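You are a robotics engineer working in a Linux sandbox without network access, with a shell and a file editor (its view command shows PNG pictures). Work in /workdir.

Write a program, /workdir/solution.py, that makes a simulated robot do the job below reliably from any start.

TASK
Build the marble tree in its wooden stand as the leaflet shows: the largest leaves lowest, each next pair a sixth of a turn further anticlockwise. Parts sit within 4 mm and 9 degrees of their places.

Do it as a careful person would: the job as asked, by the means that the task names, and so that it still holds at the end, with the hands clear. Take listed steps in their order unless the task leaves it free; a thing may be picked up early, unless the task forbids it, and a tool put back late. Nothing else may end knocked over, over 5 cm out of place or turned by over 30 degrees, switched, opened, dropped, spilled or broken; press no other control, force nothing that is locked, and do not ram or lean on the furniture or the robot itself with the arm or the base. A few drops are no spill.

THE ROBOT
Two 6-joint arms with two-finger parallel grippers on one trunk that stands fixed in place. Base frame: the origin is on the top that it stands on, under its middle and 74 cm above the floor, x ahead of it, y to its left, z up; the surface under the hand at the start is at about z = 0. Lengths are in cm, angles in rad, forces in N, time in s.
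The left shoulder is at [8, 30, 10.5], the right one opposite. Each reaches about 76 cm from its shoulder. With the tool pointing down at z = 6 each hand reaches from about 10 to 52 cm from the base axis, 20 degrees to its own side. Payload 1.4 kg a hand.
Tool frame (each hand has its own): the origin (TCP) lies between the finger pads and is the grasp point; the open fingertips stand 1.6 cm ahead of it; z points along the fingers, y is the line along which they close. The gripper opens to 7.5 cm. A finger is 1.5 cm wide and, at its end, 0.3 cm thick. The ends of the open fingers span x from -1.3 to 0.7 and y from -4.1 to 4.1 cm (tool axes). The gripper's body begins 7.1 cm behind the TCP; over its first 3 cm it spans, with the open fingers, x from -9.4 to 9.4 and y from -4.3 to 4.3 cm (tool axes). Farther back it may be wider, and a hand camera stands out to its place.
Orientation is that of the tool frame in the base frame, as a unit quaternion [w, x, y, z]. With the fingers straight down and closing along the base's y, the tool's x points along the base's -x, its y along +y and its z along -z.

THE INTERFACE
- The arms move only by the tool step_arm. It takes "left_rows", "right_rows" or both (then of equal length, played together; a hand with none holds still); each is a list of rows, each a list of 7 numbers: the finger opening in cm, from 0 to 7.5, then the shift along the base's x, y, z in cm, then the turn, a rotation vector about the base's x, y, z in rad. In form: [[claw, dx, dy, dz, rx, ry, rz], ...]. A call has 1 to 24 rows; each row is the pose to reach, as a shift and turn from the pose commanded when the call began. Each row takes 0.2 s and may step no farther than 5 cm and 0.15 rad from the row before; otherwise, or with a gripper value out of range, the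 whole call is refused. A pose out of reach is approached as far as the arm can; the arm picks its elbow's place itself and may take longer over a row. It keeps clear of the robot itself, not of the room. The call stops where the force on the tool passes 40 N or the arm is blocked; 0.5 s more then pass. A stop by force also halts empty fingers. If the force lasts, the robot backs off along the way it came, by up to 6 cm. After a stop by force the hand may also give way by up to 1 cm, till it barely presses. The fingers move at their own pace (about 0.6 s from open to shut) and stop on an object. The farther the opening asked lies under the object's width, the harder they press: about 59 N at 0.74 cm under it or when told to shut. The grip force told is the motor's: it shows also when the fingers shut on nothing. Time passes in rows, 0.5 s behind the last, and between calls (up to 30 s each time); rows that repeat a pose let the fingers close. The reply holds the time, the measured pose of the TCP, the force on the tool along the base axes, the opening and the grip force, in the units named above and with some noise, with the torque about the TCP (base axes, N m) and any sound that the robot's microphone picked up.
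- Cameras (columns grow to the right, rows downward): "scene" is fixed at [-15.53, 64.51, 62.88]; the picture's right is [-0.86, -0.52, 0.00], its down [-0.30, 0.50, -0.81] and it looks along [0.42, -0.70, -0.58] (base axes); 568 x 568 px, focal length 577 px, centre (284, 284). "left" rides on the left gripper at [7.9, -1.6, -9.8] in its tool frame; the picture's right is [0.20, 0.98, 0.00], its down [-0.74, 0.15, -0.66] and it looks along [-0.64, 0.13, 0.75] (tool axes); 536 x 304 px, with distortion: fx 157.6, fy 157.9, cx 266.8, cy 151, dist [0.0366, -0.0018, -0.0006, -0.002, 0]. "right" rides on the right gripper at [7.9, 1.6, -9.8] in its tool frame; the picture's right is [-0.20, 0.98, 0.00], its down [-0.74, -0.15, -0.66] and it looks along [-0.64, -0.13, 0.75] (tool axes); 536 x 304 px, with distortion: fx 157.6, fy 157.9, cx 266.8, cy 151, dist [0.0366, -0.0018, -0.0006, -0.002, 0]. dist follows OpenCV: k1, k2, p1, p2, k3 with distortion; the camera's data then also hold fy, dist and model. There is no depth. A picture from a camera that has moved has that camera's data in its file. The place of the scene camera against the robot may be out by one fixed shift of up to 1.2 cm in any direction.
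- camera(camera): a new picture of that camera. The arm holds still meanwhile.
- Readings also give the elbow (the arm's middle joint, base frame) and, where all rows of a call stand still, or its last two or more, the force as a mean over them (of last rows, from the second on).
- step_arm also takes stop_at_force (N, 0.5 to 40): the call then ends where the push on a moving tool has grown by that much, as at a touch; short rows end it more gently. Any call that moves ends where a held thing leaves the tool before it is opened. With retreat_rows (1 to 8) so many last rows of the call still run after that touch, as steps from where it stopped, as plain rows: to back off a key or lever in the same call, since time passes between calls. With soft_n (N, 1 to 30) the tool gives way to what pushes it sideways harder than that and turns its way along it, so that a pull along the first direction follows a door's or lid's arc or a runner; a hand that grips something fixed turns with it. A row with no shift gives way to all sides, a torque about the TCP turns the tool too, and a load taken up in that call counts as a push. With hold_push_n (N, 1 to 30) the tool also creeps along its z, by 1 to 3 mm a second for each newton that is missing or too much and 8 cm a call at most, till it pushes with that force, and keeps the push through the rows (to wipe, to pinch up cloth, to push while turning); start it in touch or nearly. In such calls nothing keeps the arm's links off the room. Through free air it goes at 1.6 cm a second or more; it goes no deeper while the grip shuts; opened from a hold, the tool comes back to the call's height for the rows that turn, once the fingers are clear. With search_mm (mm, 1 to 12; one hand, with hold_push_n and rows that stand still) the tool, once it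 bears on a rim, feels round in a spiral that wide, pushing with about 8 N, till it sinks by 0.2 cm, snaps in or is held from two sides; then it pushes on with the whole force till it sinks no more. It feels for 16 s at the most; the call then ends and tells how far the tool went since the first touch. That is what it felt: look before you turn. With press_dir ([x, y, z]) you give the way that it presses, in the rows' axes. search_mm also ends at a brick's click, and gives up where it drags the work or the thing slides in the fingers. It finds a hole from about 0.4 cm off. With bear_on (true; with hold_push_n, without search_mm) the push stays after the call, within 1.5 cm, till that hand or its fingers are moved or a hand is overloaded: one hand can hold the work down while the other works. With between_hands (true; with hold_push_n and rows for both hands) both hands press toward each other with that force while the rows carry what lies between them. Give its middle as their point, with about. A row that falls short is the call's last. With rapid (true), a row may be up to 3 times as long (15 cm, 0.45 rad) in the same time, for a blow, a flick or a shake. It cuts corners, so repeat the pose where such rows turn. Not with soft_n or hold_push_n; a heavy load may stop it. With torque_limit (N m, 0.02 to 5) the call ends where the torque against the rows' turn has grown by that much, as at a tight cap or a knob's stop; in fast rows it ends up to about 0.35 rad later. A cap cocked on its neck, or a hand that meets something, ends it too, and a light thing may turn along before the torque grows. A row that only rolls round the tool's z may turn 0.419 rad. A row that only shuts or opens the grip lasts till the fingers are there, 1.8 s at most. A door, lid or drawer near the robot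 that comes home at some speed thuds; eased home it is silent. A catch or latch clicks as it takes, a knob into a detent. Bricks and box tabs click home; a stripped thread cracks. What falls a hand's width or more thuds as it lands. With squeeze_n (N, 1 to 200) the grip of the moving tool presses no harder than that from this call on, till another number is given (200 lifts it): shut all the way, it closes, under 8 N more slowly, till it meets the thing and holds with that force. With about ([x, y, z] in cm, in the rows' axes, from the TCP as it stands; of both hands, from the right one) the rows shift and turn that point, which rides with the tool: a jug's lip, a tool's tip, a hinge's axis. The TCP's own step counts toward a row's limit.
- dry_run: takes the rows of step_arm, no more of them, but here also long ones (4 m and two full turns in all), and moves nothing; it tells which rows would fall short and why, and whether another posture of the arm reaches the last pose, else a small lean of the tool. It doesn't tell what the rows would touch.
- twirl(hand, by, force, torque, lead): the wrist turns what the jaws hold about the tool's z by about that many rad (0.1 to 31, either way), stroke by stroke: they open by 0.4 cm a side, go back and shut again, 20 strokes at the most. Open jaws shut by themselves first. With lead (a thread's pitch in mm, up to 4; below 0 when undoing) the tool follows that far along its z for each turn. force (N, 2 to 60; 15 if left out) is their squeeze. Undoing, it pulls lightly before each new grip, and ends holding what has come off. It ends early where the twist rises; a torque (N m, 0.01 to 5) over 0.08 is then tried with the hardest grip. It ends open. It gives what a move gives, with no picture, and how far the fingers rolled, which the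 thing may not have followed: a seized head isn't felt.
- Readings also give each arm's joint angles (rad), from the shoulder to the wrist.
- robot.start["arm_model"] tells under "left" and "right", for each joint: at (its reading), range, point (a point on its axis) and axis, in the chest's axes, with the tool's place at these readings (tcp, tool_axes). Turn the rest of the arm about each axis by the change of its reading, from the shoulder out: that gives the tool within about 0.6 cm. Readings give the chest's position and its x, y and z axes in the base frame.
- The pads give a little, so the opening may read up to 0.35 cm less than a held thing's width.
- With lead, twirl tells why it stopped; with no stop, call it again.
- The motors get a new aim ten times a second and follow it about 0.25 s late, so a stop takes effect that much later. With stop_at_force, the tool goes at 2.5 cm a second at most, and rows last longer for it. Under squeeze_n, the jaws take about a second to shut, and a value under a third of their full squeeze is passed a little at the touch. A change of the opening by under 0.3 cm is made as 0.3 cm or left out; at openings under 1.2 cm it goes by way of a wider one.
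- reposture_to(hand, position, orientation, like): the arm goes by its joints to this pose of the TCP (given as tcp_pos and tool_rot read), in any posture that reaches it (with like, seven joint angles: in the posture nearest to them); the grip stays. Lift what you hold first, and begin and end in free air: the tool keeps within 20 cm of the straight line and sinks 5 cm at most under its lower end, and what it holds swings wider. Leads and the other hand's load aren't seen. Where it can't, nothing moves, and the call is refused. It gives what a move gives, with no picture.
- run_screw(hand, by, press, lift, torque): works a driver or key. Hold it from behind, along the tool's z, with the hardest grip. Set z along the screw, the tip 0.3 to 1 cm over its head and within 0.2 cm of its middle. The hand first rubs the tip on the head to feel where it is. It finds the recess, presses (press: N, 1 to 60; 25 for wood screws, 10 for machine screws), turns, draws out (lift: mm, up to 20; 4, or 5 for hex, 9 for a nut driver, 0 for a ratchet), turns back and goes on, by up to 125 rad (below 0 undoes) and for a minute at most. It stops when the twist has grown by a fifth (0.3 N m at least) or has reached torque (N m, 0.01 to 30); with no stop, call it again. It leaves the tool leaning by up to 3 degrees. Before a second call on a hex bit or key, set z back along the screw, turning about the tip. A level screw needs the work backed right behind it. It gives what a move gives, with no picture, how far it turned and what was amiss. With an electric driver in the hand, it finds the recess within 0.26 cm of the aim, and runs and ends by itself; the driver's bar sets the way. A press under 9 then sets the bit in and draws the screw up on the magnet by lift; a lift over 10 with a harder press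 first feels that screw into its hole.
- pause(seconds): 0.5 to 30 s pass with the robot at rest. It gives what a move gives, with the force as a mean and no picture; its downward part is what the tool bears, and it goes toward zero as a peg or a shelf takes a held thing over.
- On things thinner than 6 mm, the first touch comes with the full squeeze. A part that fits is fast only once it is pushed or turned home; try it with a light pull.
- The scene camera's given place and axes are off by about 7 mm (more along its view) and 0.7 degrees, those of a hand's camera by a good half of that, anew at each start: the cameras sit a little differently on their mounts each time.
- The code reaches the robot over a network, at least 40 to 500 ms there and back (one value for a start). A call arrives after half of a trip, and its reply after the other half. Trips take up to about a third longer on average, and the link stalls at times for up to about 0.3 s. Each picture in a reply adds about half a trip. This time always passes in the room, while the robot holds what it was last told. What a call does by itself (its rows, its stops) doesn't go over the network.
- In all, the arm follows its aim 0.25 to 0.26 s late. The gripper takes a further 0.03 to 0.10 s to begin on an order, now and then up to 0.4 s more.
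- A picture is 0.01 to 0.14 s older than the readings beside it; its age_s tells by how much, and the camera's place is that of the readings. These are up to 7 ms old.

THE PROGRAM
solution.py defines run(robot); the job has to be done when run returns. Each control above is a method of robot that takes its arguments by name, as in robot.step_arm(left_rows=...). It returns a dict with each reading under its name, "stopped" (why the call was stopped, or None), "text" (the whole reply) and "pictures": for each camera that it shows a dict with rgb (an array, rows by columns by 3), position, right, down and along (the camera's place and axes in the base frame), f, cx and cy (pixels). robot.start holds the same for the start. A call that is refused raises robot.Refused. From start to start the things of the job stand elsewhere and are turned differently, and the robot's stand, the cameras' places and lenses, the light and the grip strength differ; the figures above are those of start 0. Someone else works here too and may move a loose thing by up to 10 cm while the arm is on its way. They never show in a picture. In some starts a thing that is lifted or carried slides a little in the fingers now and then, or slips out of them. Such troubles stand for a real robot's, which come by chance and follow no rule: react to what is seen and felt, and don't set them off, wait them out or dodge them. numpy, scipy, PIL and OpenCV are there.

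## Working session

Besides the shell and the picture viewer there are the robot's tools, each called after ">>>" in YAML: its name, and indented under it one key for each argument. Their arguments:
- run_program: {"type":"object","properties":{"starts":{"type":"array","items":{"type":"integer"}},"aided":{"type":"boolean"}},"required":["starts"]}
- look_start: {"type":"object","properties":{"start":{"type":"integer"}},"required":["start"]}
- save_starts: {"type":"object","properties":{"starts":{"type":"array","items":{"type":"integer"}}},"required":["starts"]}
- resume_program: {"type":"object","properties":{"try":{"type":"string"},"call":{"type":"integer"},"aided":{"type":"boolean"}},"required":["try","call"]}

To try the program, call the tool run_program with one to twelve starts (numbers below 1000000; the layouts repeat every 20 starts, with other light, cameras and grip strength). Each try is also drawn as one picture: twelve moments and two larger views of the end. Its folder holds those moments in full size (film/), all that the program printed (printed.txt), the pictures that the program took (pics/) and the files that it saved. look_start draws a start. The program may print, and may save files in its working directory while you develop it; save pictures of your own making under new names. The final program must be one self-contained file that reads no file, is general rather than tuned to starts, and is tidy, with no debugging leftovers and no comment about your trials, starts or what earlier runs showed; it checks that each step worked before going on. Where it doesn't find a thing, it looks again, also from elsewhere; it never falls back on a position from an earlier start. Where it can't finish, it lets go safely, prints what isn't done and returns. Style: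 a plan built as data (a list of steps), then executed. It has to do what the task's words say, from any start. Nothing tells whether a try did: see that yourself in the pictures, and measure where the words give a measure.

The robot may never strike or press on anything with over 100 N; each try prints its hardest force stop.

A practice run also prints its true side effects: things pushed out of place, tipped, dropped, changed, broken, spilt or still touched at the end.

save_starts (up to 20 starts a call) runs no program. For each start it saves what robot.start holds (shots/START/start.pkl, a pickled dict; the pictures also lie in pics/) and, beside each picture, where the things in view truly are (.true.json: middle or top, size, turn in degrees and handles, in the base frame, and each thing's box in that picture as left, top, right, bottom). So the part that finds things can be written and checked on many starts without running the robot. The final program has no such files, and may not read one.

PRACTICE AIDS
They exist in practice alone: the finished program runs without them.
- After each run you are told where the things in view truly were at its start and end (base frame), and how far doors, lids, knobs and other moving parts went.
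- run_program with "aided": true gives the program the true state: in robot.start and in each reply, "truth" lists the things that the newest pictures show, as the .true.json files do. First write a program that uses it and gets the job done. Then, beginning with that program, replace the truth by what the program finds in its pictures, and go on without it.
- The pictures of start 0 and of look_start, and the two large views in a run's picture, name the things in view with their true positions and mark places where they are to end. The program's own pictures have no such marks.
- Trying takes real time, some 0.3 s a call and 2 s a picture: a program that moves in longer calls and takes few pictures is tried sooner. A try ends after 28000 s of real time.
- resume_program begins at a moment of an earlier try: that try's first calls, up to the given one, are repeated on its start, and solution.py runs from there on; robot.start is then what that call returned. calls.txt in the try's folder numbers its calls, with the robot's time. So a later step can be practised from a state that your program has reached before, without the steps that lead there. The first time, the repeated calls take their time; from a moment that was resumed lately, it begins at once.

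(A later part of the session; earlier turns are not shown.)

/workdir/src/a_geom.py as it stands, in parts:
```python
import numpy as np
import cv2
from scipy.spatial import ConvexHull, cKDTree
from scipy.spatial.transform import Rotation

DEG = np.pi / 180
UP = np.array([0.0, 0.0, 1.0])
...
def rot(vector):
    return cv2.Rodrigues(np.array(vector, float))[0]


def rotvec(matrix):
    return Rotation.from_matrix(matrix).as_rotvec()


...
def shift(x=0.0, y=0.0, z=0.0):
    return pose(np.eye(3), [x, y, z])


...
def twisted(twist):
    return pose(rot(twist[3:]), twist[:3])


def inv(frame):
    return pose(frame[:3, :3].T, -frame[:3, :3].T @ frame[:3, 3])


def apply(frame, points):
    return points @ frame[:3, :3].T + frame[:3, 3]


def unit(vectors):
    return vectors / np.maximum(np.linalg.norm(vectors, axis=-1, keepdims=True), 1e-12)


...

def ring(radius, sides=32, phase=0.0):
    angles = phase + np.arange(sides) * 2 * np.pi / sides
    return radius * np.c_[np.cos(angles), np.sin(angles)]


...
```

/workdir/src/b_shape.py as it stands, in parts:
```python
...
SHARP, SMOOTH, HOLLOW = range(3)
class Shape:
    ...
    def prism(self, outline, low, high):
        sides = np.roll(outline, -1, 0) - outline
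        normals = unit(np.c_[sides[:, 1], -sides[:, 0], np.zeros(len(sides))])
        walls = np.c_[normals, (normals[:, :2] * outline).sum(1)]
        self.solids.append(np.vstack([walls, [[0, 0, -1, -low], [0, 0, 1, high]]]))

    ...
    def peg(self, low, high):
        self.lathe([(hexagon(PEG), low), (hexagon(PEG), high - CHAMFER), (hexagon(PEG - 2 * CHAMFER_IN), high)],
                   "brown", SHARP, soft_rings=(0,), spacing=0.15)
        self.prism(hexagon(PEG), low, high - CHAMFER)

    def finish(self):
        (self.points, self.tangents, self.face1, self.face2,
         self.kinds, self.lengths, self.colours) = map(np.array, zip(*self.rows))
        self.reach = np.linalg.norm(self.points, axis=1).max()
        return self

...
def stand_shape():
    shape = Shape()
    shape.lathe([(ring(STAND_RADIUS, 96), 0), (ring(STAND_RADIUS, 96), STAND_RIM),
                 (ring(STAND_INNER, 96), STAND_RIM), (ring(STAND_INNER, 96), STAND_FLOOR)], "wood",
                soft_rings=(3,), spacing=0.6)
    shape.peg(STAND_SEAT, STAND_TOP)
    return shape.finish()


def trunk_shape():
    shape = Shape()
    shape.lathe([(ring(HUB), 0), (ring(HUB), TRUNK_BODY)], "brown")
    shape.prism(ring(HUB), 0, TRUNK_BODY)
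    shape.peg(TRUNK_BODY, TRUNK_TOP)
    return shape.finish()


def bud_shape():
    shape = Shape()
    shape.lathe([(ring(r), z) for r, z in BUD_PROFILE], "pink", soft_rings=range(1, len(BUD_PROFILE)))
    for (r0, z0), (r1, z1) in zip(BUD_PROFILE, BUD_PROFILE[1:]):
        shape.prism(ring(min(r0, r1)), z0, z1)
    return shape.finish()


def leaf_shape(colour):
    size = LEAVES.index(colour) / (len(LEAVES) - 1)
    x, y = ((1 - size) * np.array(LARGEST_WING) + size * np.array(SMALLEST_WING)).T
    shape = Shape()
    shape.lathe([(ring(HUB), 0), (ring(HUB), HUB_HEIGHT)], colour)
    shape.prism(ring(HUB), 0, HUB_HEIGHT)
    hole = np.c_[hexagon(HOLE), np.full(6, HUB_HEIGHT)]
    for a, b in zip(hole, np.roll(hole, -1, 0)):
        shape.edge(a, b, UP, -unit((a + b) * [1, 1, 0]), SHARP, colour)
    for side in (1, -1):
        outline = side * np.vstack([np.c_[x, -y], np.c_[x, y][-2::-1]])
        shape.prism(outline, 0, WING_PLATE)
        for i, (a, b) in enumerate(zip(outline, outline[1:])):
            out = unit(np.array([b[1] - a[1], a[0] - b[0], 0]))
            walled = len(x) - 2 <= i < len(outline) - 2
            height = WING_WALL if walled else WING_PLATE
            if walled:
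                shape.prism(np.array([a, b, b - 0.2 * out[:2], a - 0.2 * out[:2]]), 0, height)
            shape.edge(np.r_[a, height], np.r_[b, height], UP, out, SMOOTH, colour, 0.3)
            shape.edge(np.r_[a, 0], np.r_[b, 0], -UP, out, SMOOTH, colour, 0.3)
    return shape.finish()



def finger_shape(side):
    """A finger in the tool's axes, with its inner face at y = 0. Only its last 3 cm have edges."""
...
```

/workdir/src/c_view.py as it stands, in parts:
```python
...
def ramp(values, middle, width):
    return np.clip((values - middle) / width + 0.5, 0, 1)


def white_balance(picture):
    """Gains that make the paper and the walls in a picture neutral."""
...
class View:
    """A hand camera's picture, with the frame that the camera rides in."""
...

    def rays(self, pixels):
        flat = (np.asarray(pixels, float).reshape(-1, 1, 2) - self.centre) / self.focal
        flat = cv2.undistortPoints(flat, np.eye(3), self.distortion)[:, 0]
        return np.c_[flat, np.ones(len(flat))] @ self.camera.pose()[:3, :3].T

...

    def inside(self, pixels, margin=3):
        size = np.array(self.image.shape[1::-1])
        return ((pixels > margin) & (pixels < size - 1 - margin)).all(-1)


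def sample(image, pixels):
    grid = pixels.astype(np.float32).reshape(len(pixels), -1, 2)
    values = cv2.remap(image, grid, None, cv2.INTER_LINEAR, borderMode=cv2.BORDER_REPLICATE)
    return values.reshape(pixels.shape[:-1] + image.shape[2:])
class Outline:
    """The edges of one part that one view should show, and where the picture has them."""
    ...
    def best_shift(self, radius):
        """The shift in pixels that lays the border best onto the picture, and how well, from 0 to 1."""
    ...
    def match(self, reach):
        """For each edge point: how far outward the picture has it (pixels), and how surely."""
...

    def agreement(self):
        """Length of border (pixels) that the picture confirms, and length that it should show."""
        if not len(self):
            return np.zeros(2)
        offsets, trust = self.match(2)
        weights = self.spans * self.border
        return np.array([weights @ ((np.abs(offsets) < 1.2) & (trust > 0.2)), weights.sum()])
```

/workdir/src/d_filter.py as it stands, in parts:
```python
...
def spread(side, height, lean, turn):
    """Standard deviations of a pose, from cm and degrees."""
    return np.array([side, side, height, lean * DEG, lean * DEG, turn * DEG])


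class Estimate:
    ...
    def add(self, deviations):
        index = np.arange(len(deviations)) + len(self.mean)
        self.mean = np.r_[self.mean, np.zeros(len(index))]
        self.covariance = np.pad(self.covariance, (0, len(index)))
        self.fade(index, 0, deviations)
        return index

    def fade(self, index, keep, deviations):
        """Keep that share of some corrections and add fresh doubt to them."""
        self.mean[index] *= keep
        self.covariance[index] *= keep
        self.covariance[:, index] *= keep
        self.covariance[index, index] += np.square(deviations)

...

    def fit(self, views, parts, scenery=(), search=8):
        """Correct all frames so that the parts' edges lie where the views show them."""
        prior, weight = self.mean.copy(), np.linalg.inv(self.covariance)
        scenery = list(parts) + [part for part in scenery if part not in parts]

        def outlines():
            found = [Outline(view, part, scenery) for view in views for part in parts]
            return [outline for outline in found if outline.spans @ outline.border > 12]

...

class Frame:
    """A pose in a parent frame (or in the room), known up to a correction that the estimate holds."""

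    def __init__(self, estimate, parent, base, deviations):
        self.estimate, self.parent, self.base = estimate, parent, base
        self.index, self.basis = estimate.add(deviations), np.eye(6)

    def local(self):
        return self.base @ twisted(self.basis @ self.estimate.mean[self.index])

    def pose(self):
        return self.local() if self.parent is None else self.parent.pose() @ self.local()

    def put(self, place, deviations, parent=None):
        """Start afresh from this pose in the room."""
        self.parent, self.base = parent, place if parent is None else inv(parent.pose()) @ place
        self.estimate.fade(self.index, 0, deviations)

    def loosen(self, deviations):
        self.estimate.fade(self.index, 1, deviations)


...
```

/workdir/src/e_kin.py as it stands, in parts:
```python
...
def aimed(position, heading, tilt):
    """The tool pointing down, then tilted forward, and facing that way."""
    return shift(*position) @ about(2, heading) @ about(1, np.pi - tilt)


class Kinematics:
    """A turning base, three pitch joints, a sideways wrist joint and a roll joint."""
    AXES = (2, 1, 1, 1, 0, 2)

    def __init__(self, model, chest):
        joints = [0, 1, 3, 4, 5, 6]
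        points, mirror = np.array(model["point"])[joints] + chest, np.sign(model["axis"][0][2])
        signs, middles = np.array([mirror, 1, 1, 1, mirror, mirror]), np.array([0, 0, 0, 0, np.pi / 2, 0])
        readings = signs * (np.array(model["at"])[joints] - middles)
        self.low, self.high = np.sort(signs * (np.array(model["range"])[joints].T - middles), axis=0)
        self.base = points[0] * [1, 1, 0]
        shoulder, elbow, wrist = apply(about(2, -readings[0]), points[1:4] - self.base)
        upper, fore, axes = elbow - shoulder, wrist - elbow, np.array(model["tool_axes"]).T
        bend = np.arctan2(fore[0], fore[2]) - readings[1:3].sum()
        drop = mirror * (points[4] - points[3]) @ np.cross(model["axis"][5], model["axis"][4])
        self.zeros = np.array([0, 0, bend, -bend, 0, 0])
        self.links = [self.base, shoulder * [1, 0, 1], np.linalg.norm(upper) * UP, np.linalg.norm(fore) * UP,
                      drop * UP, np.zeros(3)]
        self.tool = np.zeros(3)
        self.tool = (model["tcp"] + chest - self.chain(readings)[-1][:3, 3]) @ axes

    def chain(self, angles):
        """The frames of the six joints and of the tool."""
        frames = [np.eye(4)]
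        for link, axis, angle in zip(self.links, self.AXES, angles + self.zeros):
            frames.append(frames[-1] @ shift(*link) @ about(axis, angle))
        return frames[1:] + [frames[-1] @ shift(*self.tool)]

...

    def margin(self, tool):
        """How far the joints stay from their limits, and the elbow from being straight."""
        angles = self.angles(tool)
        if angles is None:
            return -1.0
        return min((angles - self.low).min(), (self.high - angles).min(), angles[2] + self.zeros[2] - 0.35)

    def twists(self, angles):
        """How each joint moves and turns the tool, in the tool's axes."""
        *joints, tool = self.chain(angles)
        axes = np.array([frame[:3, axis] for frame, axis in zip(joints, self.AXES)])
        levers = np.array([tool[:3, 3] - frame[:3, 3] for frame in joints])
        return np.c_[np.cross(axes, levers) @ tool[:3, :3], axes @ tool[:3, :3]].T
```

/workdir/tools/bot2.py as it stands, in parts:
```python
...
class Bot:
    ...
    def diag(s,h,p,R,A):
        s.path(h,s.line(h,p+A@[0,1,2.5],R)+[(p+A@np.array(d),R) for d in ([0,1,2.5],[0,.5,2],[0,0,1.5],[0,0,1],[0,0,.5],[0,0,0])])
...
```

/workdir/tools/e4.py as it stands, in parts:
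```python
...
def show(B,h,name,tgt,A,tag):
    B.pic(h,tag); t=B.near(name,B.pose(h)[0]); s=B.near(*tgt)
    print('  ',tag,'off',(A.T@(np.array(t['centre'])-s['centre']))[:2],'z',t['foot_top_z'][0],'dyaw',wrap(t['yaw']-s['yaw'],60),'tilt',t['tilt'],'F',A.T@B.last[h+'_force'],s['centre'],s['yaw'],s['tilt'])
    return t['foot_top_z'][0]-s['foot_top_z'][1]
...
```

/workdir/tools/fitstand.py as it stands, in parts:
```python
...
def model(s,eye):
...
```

```bash
cd /workdir
python3 - <<'E'
s=open('src/a_geom.py').read()
s=s.replace('''import numpy as np
import cv2
from scipy.spatial import ConvexHull, cKDTree
''','''from collections import namedtuple
from itertools import combinations, islice, product

import cv2
import numpy as np
from scipy.spatial import ConvexHull, cKDTree
from scipy.spatial.distance import cdist
''')
s=s.replace('''def ring(radius''','''def apart(a, b):
    """Distance and angle between two poses."""
    cosine = ((a[:3, :3] * b[:3, :3]).sum() - 1) / 2
    return np.linalg.norm(a[:3, 3] - b[:3, 3]), np.arccos(np.clip(cosine, -1, 1))


def between(a, b, share):
    turn = rot(share * rotvec(b[:3, :3] @ a[:3, :3].T))
    return pose(turn @ a[:3, :3], a[:3, 3] + share * (b[:3, 3] - a[:3, 3]))


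def ring(radius''')
open('src/a_geom.py','w').write(s)

s=open('src/b_shape.py').read()
s=s.replace('''    def finish(self):
''','''    def finish(self, footprint=None):
        self.footprint = footprint
''')
s=s.replace('''    shape.peg(STAND_SEAT, STAND_TOP)
    return shape.finish()''','''    shape.peg(STAND_SEAT, STAND_TOP)
    return shape.finish(ring(STAND_RADIUS))''')
s=s.replace('''    shape.peg(TRUNK_BODY, TRUNK_TOP)
    return shape.finish()''','''    shape.peg(TRUNK_BODY, TRUNK_TOP)
    return shape.finish(ring(HUB))''')
s=s.replace('''        shape.prism(ring(min(r0, r1)), z0, z1)
    return shape.finish()''','''        shape.prism(ring(min(r0, r1)), z0, z1)
    return shape.finish(ring(max(BUD_PROFILE)[0]))''')
s=s.replace('''    for side in (1, -1):
        outline = side * np.vstack([np.c_[x, -y], np.c_[x, y][-2::-1]])
''','''    wing = np.vstack([np.c_[x, -y], np.c_[x, y][-2::-1]])
    for outline in (wing, -wing):
''')
s=s.replace('''-UP, out, SMOOTH, colour, 0.3)
    return shape.finish()


''','''-UP, out, SMOOTH, colour, 0.3)
    return shape.finish(np.vstack([wing, -wing]))

''')
open('src/b_shape.py','w').write(s)

s=open('src/c_view.py').read()
s=s.replace('''    def agreement(self):
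        """Length of border (pixels) that the picture confirms, and length that it should show."""
        if not len(self):
            return np.zeros(2)
        offsets, trust = self.match(2)
        weights = self.spans * self.border
''','''    def sharpness(self):
        """How closely all edges, the inner ones too, lie on the picture's."""
        if not len(self):
            return 0.0
        offsets, trust = self.match(1.5)
        return self.spans @ (trust * (np.exp(-(offsets / 0.6) ** 2) - 0.3))

    def agreement(self):
        """Length of border (pixels) that the picture confirms, and length that it should show."""
        if not len(self):
            return np.zeros(2)
        offsets, trust = self.match(2)
        weights = self.spans * self.border
''')
open('src/c_view.py','w').write(s)

s=open('src/d_filter.py').read()
a=s.index('    def fit(self, views'); b=s.index('class Frame:')
s=s[:a]+'''    def fit(self, views, parts, scenery=(), search=True):
        """Correct all frames so that the parts' edges lie where the views show them."""
        prior, weight = self.mean.copy(), np.linalg.inv(self.covariance)
        scenery = list(parts) + [part for part in scenery if part not in parts]

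        def outlines():
            found = [Outline(view, part, scenery) for view in views for part in parts if view.may_show(part)]
            return [outline for outline in found if outline.spans @ outline.border > 12]

        def solve(terms, start):
            matrix, vector = weight.copy(), weight @ (prior - start)
            for slopes, misses, weights in terms:
                matrix += slopes.T @ (slopes * weights[:, None])
                vector += slopes.T @ (weights * misses)
            self.mean = start + np.linalg.solve(matrix, vector)
            return matrix

        if search:
            shifts = []
            for outline in outlines():
                middle = apply(outline.part.pose(), np.tile(outline.local.mean(0), (2, 1)))
                slopes = self.slopes(outline.view, outline.part, middle, np.eye(2))
                doubt = np.sqrt(np.diag(slopes @ self.covariance @ slopes.T).max())
                offset, score = outline.best_shift(int(np.clip(3 * doubt, 4, 24)))
                shifts.append((slopes, offset, np.full(2, 0.5 * ramp(score, 0.4, 0.3))))
            for scale in (np.inf, 5, 3):
                solve([(slopes, offset, weights / (1 + np.sum((offset - slopes @ (self.mean - prior)) ** 2) / scale ** 2))
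                       for slopes, offset, weights in shifts], prior)
        for reaches in ((6, 4, 3), (3, 2, 2, 1.5, 1.5))[0 if search else 1:]:
            self.seen = outlines()
            for reach in reaches:
                terms = []
                for outline in self.seen:
                    offsets, trust = outline.match(reach)
                    points = apply(outline.part.pose(), outline.local)
                    weights = trust * outline.spans / (1 + (offsets / (0.35 * reach)) ** 2) / max(reach, 2)
                    terms.append((self.slopes(outline.view, outline.part, points, outline.normals), offsets, weights))
                matrix = solve(terms, self.mean)
        self.covariance = np.linalg.inv(matrix)
        return {part: Sighting(*sum((o.agreement() for o in self.seen if o.part is part), np.zeros(2)))
                for part in parts}


class Sighting(namedtuple("Sighting", "confirmed expected")):
    """How much of a part's border the pictures confirm, and how much they should show (pixels)."""

    def good(self):
        return self.expected > 25 and self.confirmed > 0.5 * self.expected

    def bad(self):
        return self.expected > 40 and self.confirmed < 0.35 * self.expected


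class Frame:
    """A pose in a parent frame (or in the room), known up to a correction that the estimate holds."""

    def __init__(self, estimate, parent, base, deviations):
        self.estimate, self.parent, self.base = estimate, parent, base
        self.index, self.basis = estimate.add(deviations), np.eye(6, len(deviations))

    def local(self):
        return self.base @ twisted(self.basis @ self.estimate.mean[self.index])

    def pose(self):
        return self.local() if self.parent is None else self.parent.pose() @ self.local()

    def put(self, place, deviations, parent=None, pivot=np.eye(4)):
        """Start afresh from this pose in the room. The deviations are in the axes of the pivot, a local frame."""
        self.parent, self.base = parent, place if parent is None else inv(parent.pose()) @ place
        axes = pivot[:3, :3]
        self.basis = np.block([[axes, np.cross(pivot[:3, 3], axes.T).T], [np.zeros((3, 3)), axes]])
        self.estimate.fade(self.index, 0, deviations)

    def loosen(self, deviations):
        self.estimate.fade(self.index, 1, deviations)


class Part(Frame):
    def __init__(self, estimate, shape, colour, kind=None):
        super().__init__(estimate, None, np.eye(4), np.ones(6))
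        self.shape, self.colour, self.kind, self.found = shape, colour, kind, False

    def may_hide(self, eye, middle, radius):
        """Whether the part comes near the line of sight to a ball."""
        sight, own = unit(middle - eye), self.pose()[:3, 3] - eye
        reach = 11 if self.colour == "dark" else self.shape.reach
        return np.linalg.norm(own - max(own @ sight, 0) * sight) < radius + reach
'''
open('src/d_filter.py','w').write(s)

s=open('src/c_view.py').read()
s=s.replace('''        return ((pixels > margin) & (pixels < size - 1 - margin)).all(-1)
''','''        return ((pixels > margin) & (pixels < size - 1 - margin)).all(-1)

    def may_show(self, part):
        local = apply(inv(self.camera.pose()), part.pose()[:3, 3])
        return local[2] > 0 and np.linalg.norm(local) < 42
''')
a=s.index('    def rays('); b=s.index('    def inside(')
s=s[:a]+s[b:]
open('src/c_view.py','w').write(s)

s=open('src/e_kin.py').read()
s=s.replace('''    AXES = (2, 1, 1, 1, 0, 2)
''','''    AXES, JOINTS, MIDDLES = (2, 1, 1, 1, 0, 2), [0, 1, 3, 4, 5, 6], np.array([0, 0, 0, 0, np.pi / 2, 0])
''')
s=s.replace('''        joints = [0, 1, 3, 4, 5, 6]
        points, mirror = np.array(model["point"])[joints] + chest, np.sign(model["axis"][0][2])
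        signs, middles = np.array([mirror, 1, 1, 1, mirror, mirror]), np.array([0, 0, 0, 0, np.pi / 2, 0])
        readings = signs * (np.array(model["at"])[joints] - middles)
        self.low, self.high = np.sort(signs * (np.array(model["range"])[joints].T - middles), axis=0)
''','''        points, mirror = np.array(model["point"])[self.JOINTS] + chest, np.sign(model["axis"][0][2])
        self.signs = np.array([mirror, 1, 1, 1, mirror, mirror])
        readings = self.read(model["at"])
        self.low, self.high = np.sort([self.read(ends) for ends in np.transpose(model["range"])], axis=0)
''')
s=s.replace('''    def chain(self, angles):''','''    def read(self, readings):
        return self.signs * (np.array(readings)[self.JOINTS] - self.MIDDLES)

    def chain(self, angles):''')
s=s.replace('''    def margin(self, tool):
        """How far the joints stay from their limits, and the elbow from being straight."""
        angles = self.angles(tool)
''','''    def margin(self, angles):
        """How far the joints stay from their limits, and the elbow from being straight."""
''')
s=s.replace('''    def twists(self, angles):
        """How each joint moves and turns the tool, in the tool's axes."""
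        *joints, tool = self.chain(angles)
        axes = np.array([frame[:3, axis] for frame, axis in zip(joints, self.AXES)])
        levers = np.array([tool[:3, 3] - frame[:3, 3] for frame in joints])
        return np.c_[np.cross(axes, levers) @ tool[:3, :3], axes @ tool[:3, :3]].T''','''    def errors(self, angles):
        """How the tool (in its axes) moves with each joint's offset, each pitch joint's sag, and what is left."""
        *joints, tool = self.chain(angles)
        axes = np.array([frame[:3, axis] for frame, axis in zip(joints, self.AXES)])
        levers = np.array([tool[:3, 3] - frame[:3, 3] for frame in joints])
        twists = np.c_[np.cross(axes, levers) @ tool[:3, :3], axes @ tool[:3, :3]].T
        loads = np.cross(axes, levers - 12 * tool[:3, 2])[1:4, 2] / 25
        return np.c_[twists, twists[:, 1:4] * loads, np.eye(6)]''')
open('src/e_kin.py','w').write(s)
E
cat > src/f_arm.py <<'E'


# ---------------------------------------------------------------- moving an arm

JOINT_DOUBT = [0.03] * 6 + [0.02] * 3
POSTURE_DOUBT = spread(0.2, 0.2, 0.5, 0.5)
APPROACH = [(0, 1, 2.5), (0, 1, 2.5), (0, 0.5, 2), (0, 0, 1.5), (0, 0, 1), (0, 0, 0.5), (0, 0, 0)]
WIDE_OPEN = 7.5


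class Trouble(Exception):
    """Something went otherwise than planned; the step may be tried again."""


def gripper_balls():
    """Balls (x, y, z, radius) that cover the shut gripper, and how they move along y as it opens."""
    levels, fronts, thicknesses, _ = np.transpose(FINGER_SECTIONS)
    balls = []
    for z, side in product((1.5, 1.0, 0.4, -0.4, -1.3, -2.4, -3.8), (1, -1)):
        front, radius = np.interp(z, levels, fronts), np.interp(z, levels, thicknesses) / 2
        count = 2 + int((FINGER_BACK - front) / max(2 * radius, 0.8))
        balls += [(x, side * radius, z, radius, side / 2)
                  for x in np.linspace(front + radius, FINGER_BACK - radius, count)]
    balls += [(x, y, -7.2, 2.7, 0) for x, y in product((-8, -4.5, -1), (-3, 0, 3))]
    balls += [(x, y, -10.3, 3.0, 0) for x, y in product((3.5, 7.6), (-1.8, 1.8))]
    balls += [(-4.4, 0, z, 4.0, 0) for z in (-11.5, -15)]
    return np.array(balls)


class Arm:
    """One arm: what it is told, what it reads, and where its hand, camera and fingers truly are."""
    BALLS = gripper_balls()

    def __init__(self, robot, side, estimate):
        start, picture = robot.start, robot.start["pictures"][side]
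        self.robot, self.side, self.estimate = robot, side, estimate
        self.kinematics = Kinematics(start["arm_model"][side], np.array(start["chest position"]))
        self.angles = self.kinematics.read(start[f"{side}_joint angles"])
        self.hand = Frame(estimate, None, np.eye(4), np.r_[JOINT_DOUBT, POSTURE_DOUBT])
        self.fingers = [Part(estimate, finger_shape(sign), "dark") for sign in (1, -1)]
        for finger in self.fingers:
            finger.put(np.eye(4), spread(0.03, 0.03, 0.1, 0.1), self.hand)
        self.take_in(start)
        self.command, self.opening, self.held = self.hand.base, min(self.width, WIDE_OPEN), None
        self.lead = np.array([0, 0, -0.4, 0, 0, 0])  # How far the command has to lie beyond the goal.
        axes = Rotation.from_matrix(np.transpose([picture["right"], picture["down"], picture["along"]]))
        mount = inv(self.hand.base) @ pose(axes.as_matrix(), picture["position"])
        self.camera = Frame(estimate, self.hand, mount, spread(0.3, 0.3, 0.4, 0.4))
        self.gains = white_balance(picture)
        estimate.fit([View(picture, self.camera, self.gains)], self.fingers)

    def kept(self, angles):
        """The share of the posture's own error that still holds in another posture."""
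        return np.exp(-(np.linalg.norm(angles - self.angles) / 0.6) ** 1.5)

    def take_in(self, reply):
        angles = self.kinematics.read(reply[f"{self.side}_joint angles"])
        keep = self.kept(angles)
        self.estimate.fade(self.hand.index[-6:], keep, POSTURE_DOUBT * np.sqrt(1 - keep ** 2))
        axes = Rotation.from_quat(np.roll(reply[f"{self.side}_tool_rot"], -1)).as_matrix()
        self.hand.base, self.hand.basis = pose(axes, reply[f"{self.side}_tcp_pos"]), self.kinematics.errors(angles)
        self.angles, self.width = angles, reply[f"{self.side}_grip_width"]
        for finger, sign in zip(self.fingers, (1, -1)):
            finger.base = shift(y=sign * self.width / 2)

    def look(self):
        return View(self.robot.camera(camera=self.side)["pictures"][self.side], self.camera, self.gains)

    def reading_for(self, tool):
        """What the arm will read when its tool truly has that pose."""
        reading = tool @ inv(self.hand.pose()) @ self.hand.base
        for _ in range(2):
            angles = self.kinematics.angles(reading)
            if angles is None:
                raise Trouble("the place is out of reach")
            errors = self.estimate.mean[self.hand.index]
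            errors[-6:] *= self.kept(angles)
            reading = tool @ inv(twisted(self.kinematics.errors(angles) @ errors))
        return reading

    def balls(self, angles, opening):
        """Balls that cover the gripper, and balls that cover the links."""
        *joints, tool = self.kinematics.chain(angles)
        centres = self.BALLS[:, :3] + opening * self.BALLS[:, 4:] * [0, 1, 0]
        corners = np.array([frame[:3, 3] for frame in joints[1:5]])
        links = np.vstack([np.linspace(a, b, count) for a, b, count in zip(corners, corners[1:], (8, 8, 3))])
        return np.c_[apply(tool, centres), self.BALLS[:, 3]], np.c_[links, np.full(len(links), 4.2)]

    def effort(self, tool, rise=0.0):
        """How awkward that pose is, and the same one raised; infinite if either is out of reach."""
        angles = self.kinematics.angles(tool)
        margin = self.kinematics.margin(angles)
        if margin > 0.1 and rise:
            margin = min(margin, self.kinematics.margin(self.kinematics.angles(shift(z=rise) @ tool)))
        return 0.1 / margin + 2 * angles[4] ** 2 + 0.5 * angles[5] ** 2 if margin > 0.1 else np.inf

    def follow(self, poses, opening=None):
        """Command these poses one after the other, with more between them where they lie far apart."""
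        self.opening = self.opening if opening is None else opening
        path = []
        for a, b in zip([self.command] + poses, poses):
            count = max(1, int(np.ceil(max(np.divide(apart(a, b), (4.5, 0.14))))))
            path += [between(a, b, (k + 1) / count) for k in range(count)]
        while path:
            chunk, path = path[:24], path[24:]
            rows = [np.r_[self.opening, p[:3, 3] - self.command[:3, 3],
                          rotvec(p[:3, :3] @ self.command[:3, :3].T)].tolist() for p in chunk]
            reply = self.robot.step_arm(**{f"{self.side}_rows": rows})
            self.take_in(reply)
            self.command = self.hand.base if reply["stopped"] else chunk[-1]
            if self.held and self.width < 0.5 * self.held.kind.width:
                self.held.found, self.held = False, None
                raise Trouble("the part has slipped out of the fingers")
            if reply["stopped"]:
                raise Trouble(reply["stopped"])

    def set_fingers(self, opening):
        self.follow([self.command] * 2, opening)

    def radial_axes(self):
        return rot(UP * self.angles[0])

    def aim_for(self, frame, goal):
        """The command that brings the hand, or the part in it, down to that pose."""
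        reading, axes = self.reading_for(goal @ inv(frame.pose()) @ self.hand.pose()), self.radial_axes()
        return pose(rot(axes @ self.lead[3:]) @ reading[:3, :3], reading[:3, 3] + axes @ self.lead[:3])

    def miss(self, frame, goal):
        place, axes = frame.pose(), self.radial_axes()
        return np.r_[(place[:3, 3] - goal[:3, 3]) @ axes, rotvec(place[:3, :3] @ goal[:3, :3].T) @ axes]

    def settle(self, frame, goal, tolerance, tries):
        """Come to rest at a pose. Friction lets only the same approach end alike, so it is repeated, better aimed."""
        for _ in range(tries):
            aim = self.aim_for(frame, goal)
            self.follow([shift(*self.radial_axes() @ offset) @ aim for offset in APPROACH])
            miss = self.miss(frame, goal)
            gains = np.where(np.abs(miss) > spread(0.15, 0.15, 1, 1), 1, [0.5, 0.5, 0.5, 0, 0, 0])
            self.lead = np.clip(self.lead - gains * miss, -spread(1.2, 1.5, 4, 4), spread(1.2, 1.5, 4, 4))
            if within(miss, tolerance):
                return

    def glide(self, frame, goals):
        self.follow([self.aim_for(frame, goal) for goal in goals])

    def rise(self, height, opening=None):
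        """Go straight up, as far as that is in reach."""
        steps = [shift(z=z) @ self.hand.pose() for z in np.arange(1, height + 1.01)]
        self.follow([self.reading_for(step) for step in steps if self.effort(step) < np.inf], opening)

    def swing(self, stations, opening=None):
        """Go by way of these true poses, with the joints turning evenly from each to the next."""
        ends = [self.angles] + [self.kinematics.angles(self.reading_for(station)) for station in stations]
        path = []
        for a, b in zip(ends, ends[1:]):
            leg = [self.kinematics.chain(angles)[-1] for angles in self.kinematics.steps(a, b, 3.5, 0.12)]
            path += leg + leg[-1:]
        self.follow(path, opening)


def within(miss, tolerance):
    """Whether a miss is small: sideways under the tolerance, and in height and angle to match."""
    return (np.hypot(*miss[:2]) < tolerance and abs(miss[2]) < 1.5 * tolerance
            and np.abs(miss[3:]).max() < 22 * DEG * tolerance)
E
python3 - <<'E'
s=open('/workdir/src/e_kin.py').read()
s=s.replace('''    def errors(self, angles):''','''    def steps(self, a, b, length, turn):
        """Joint angles from a (left out) to b, so close that the tool moves about that far from each to the next."""
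        tools = [self.chain(angles)[-1] for angles in np.linspace(a, b, 4)]
        count = 3 * max(np.max(np.divide(apart(*pair), (length, turn))) for pair in zip(tools, tools[1:]))
        return np.linspace(a, b, int(count) + 2)[1:]

    def errors(self, angles):''')
open('/workdir/src/e_kin.py','w').write(s)
E
```

```text
(no output)
```

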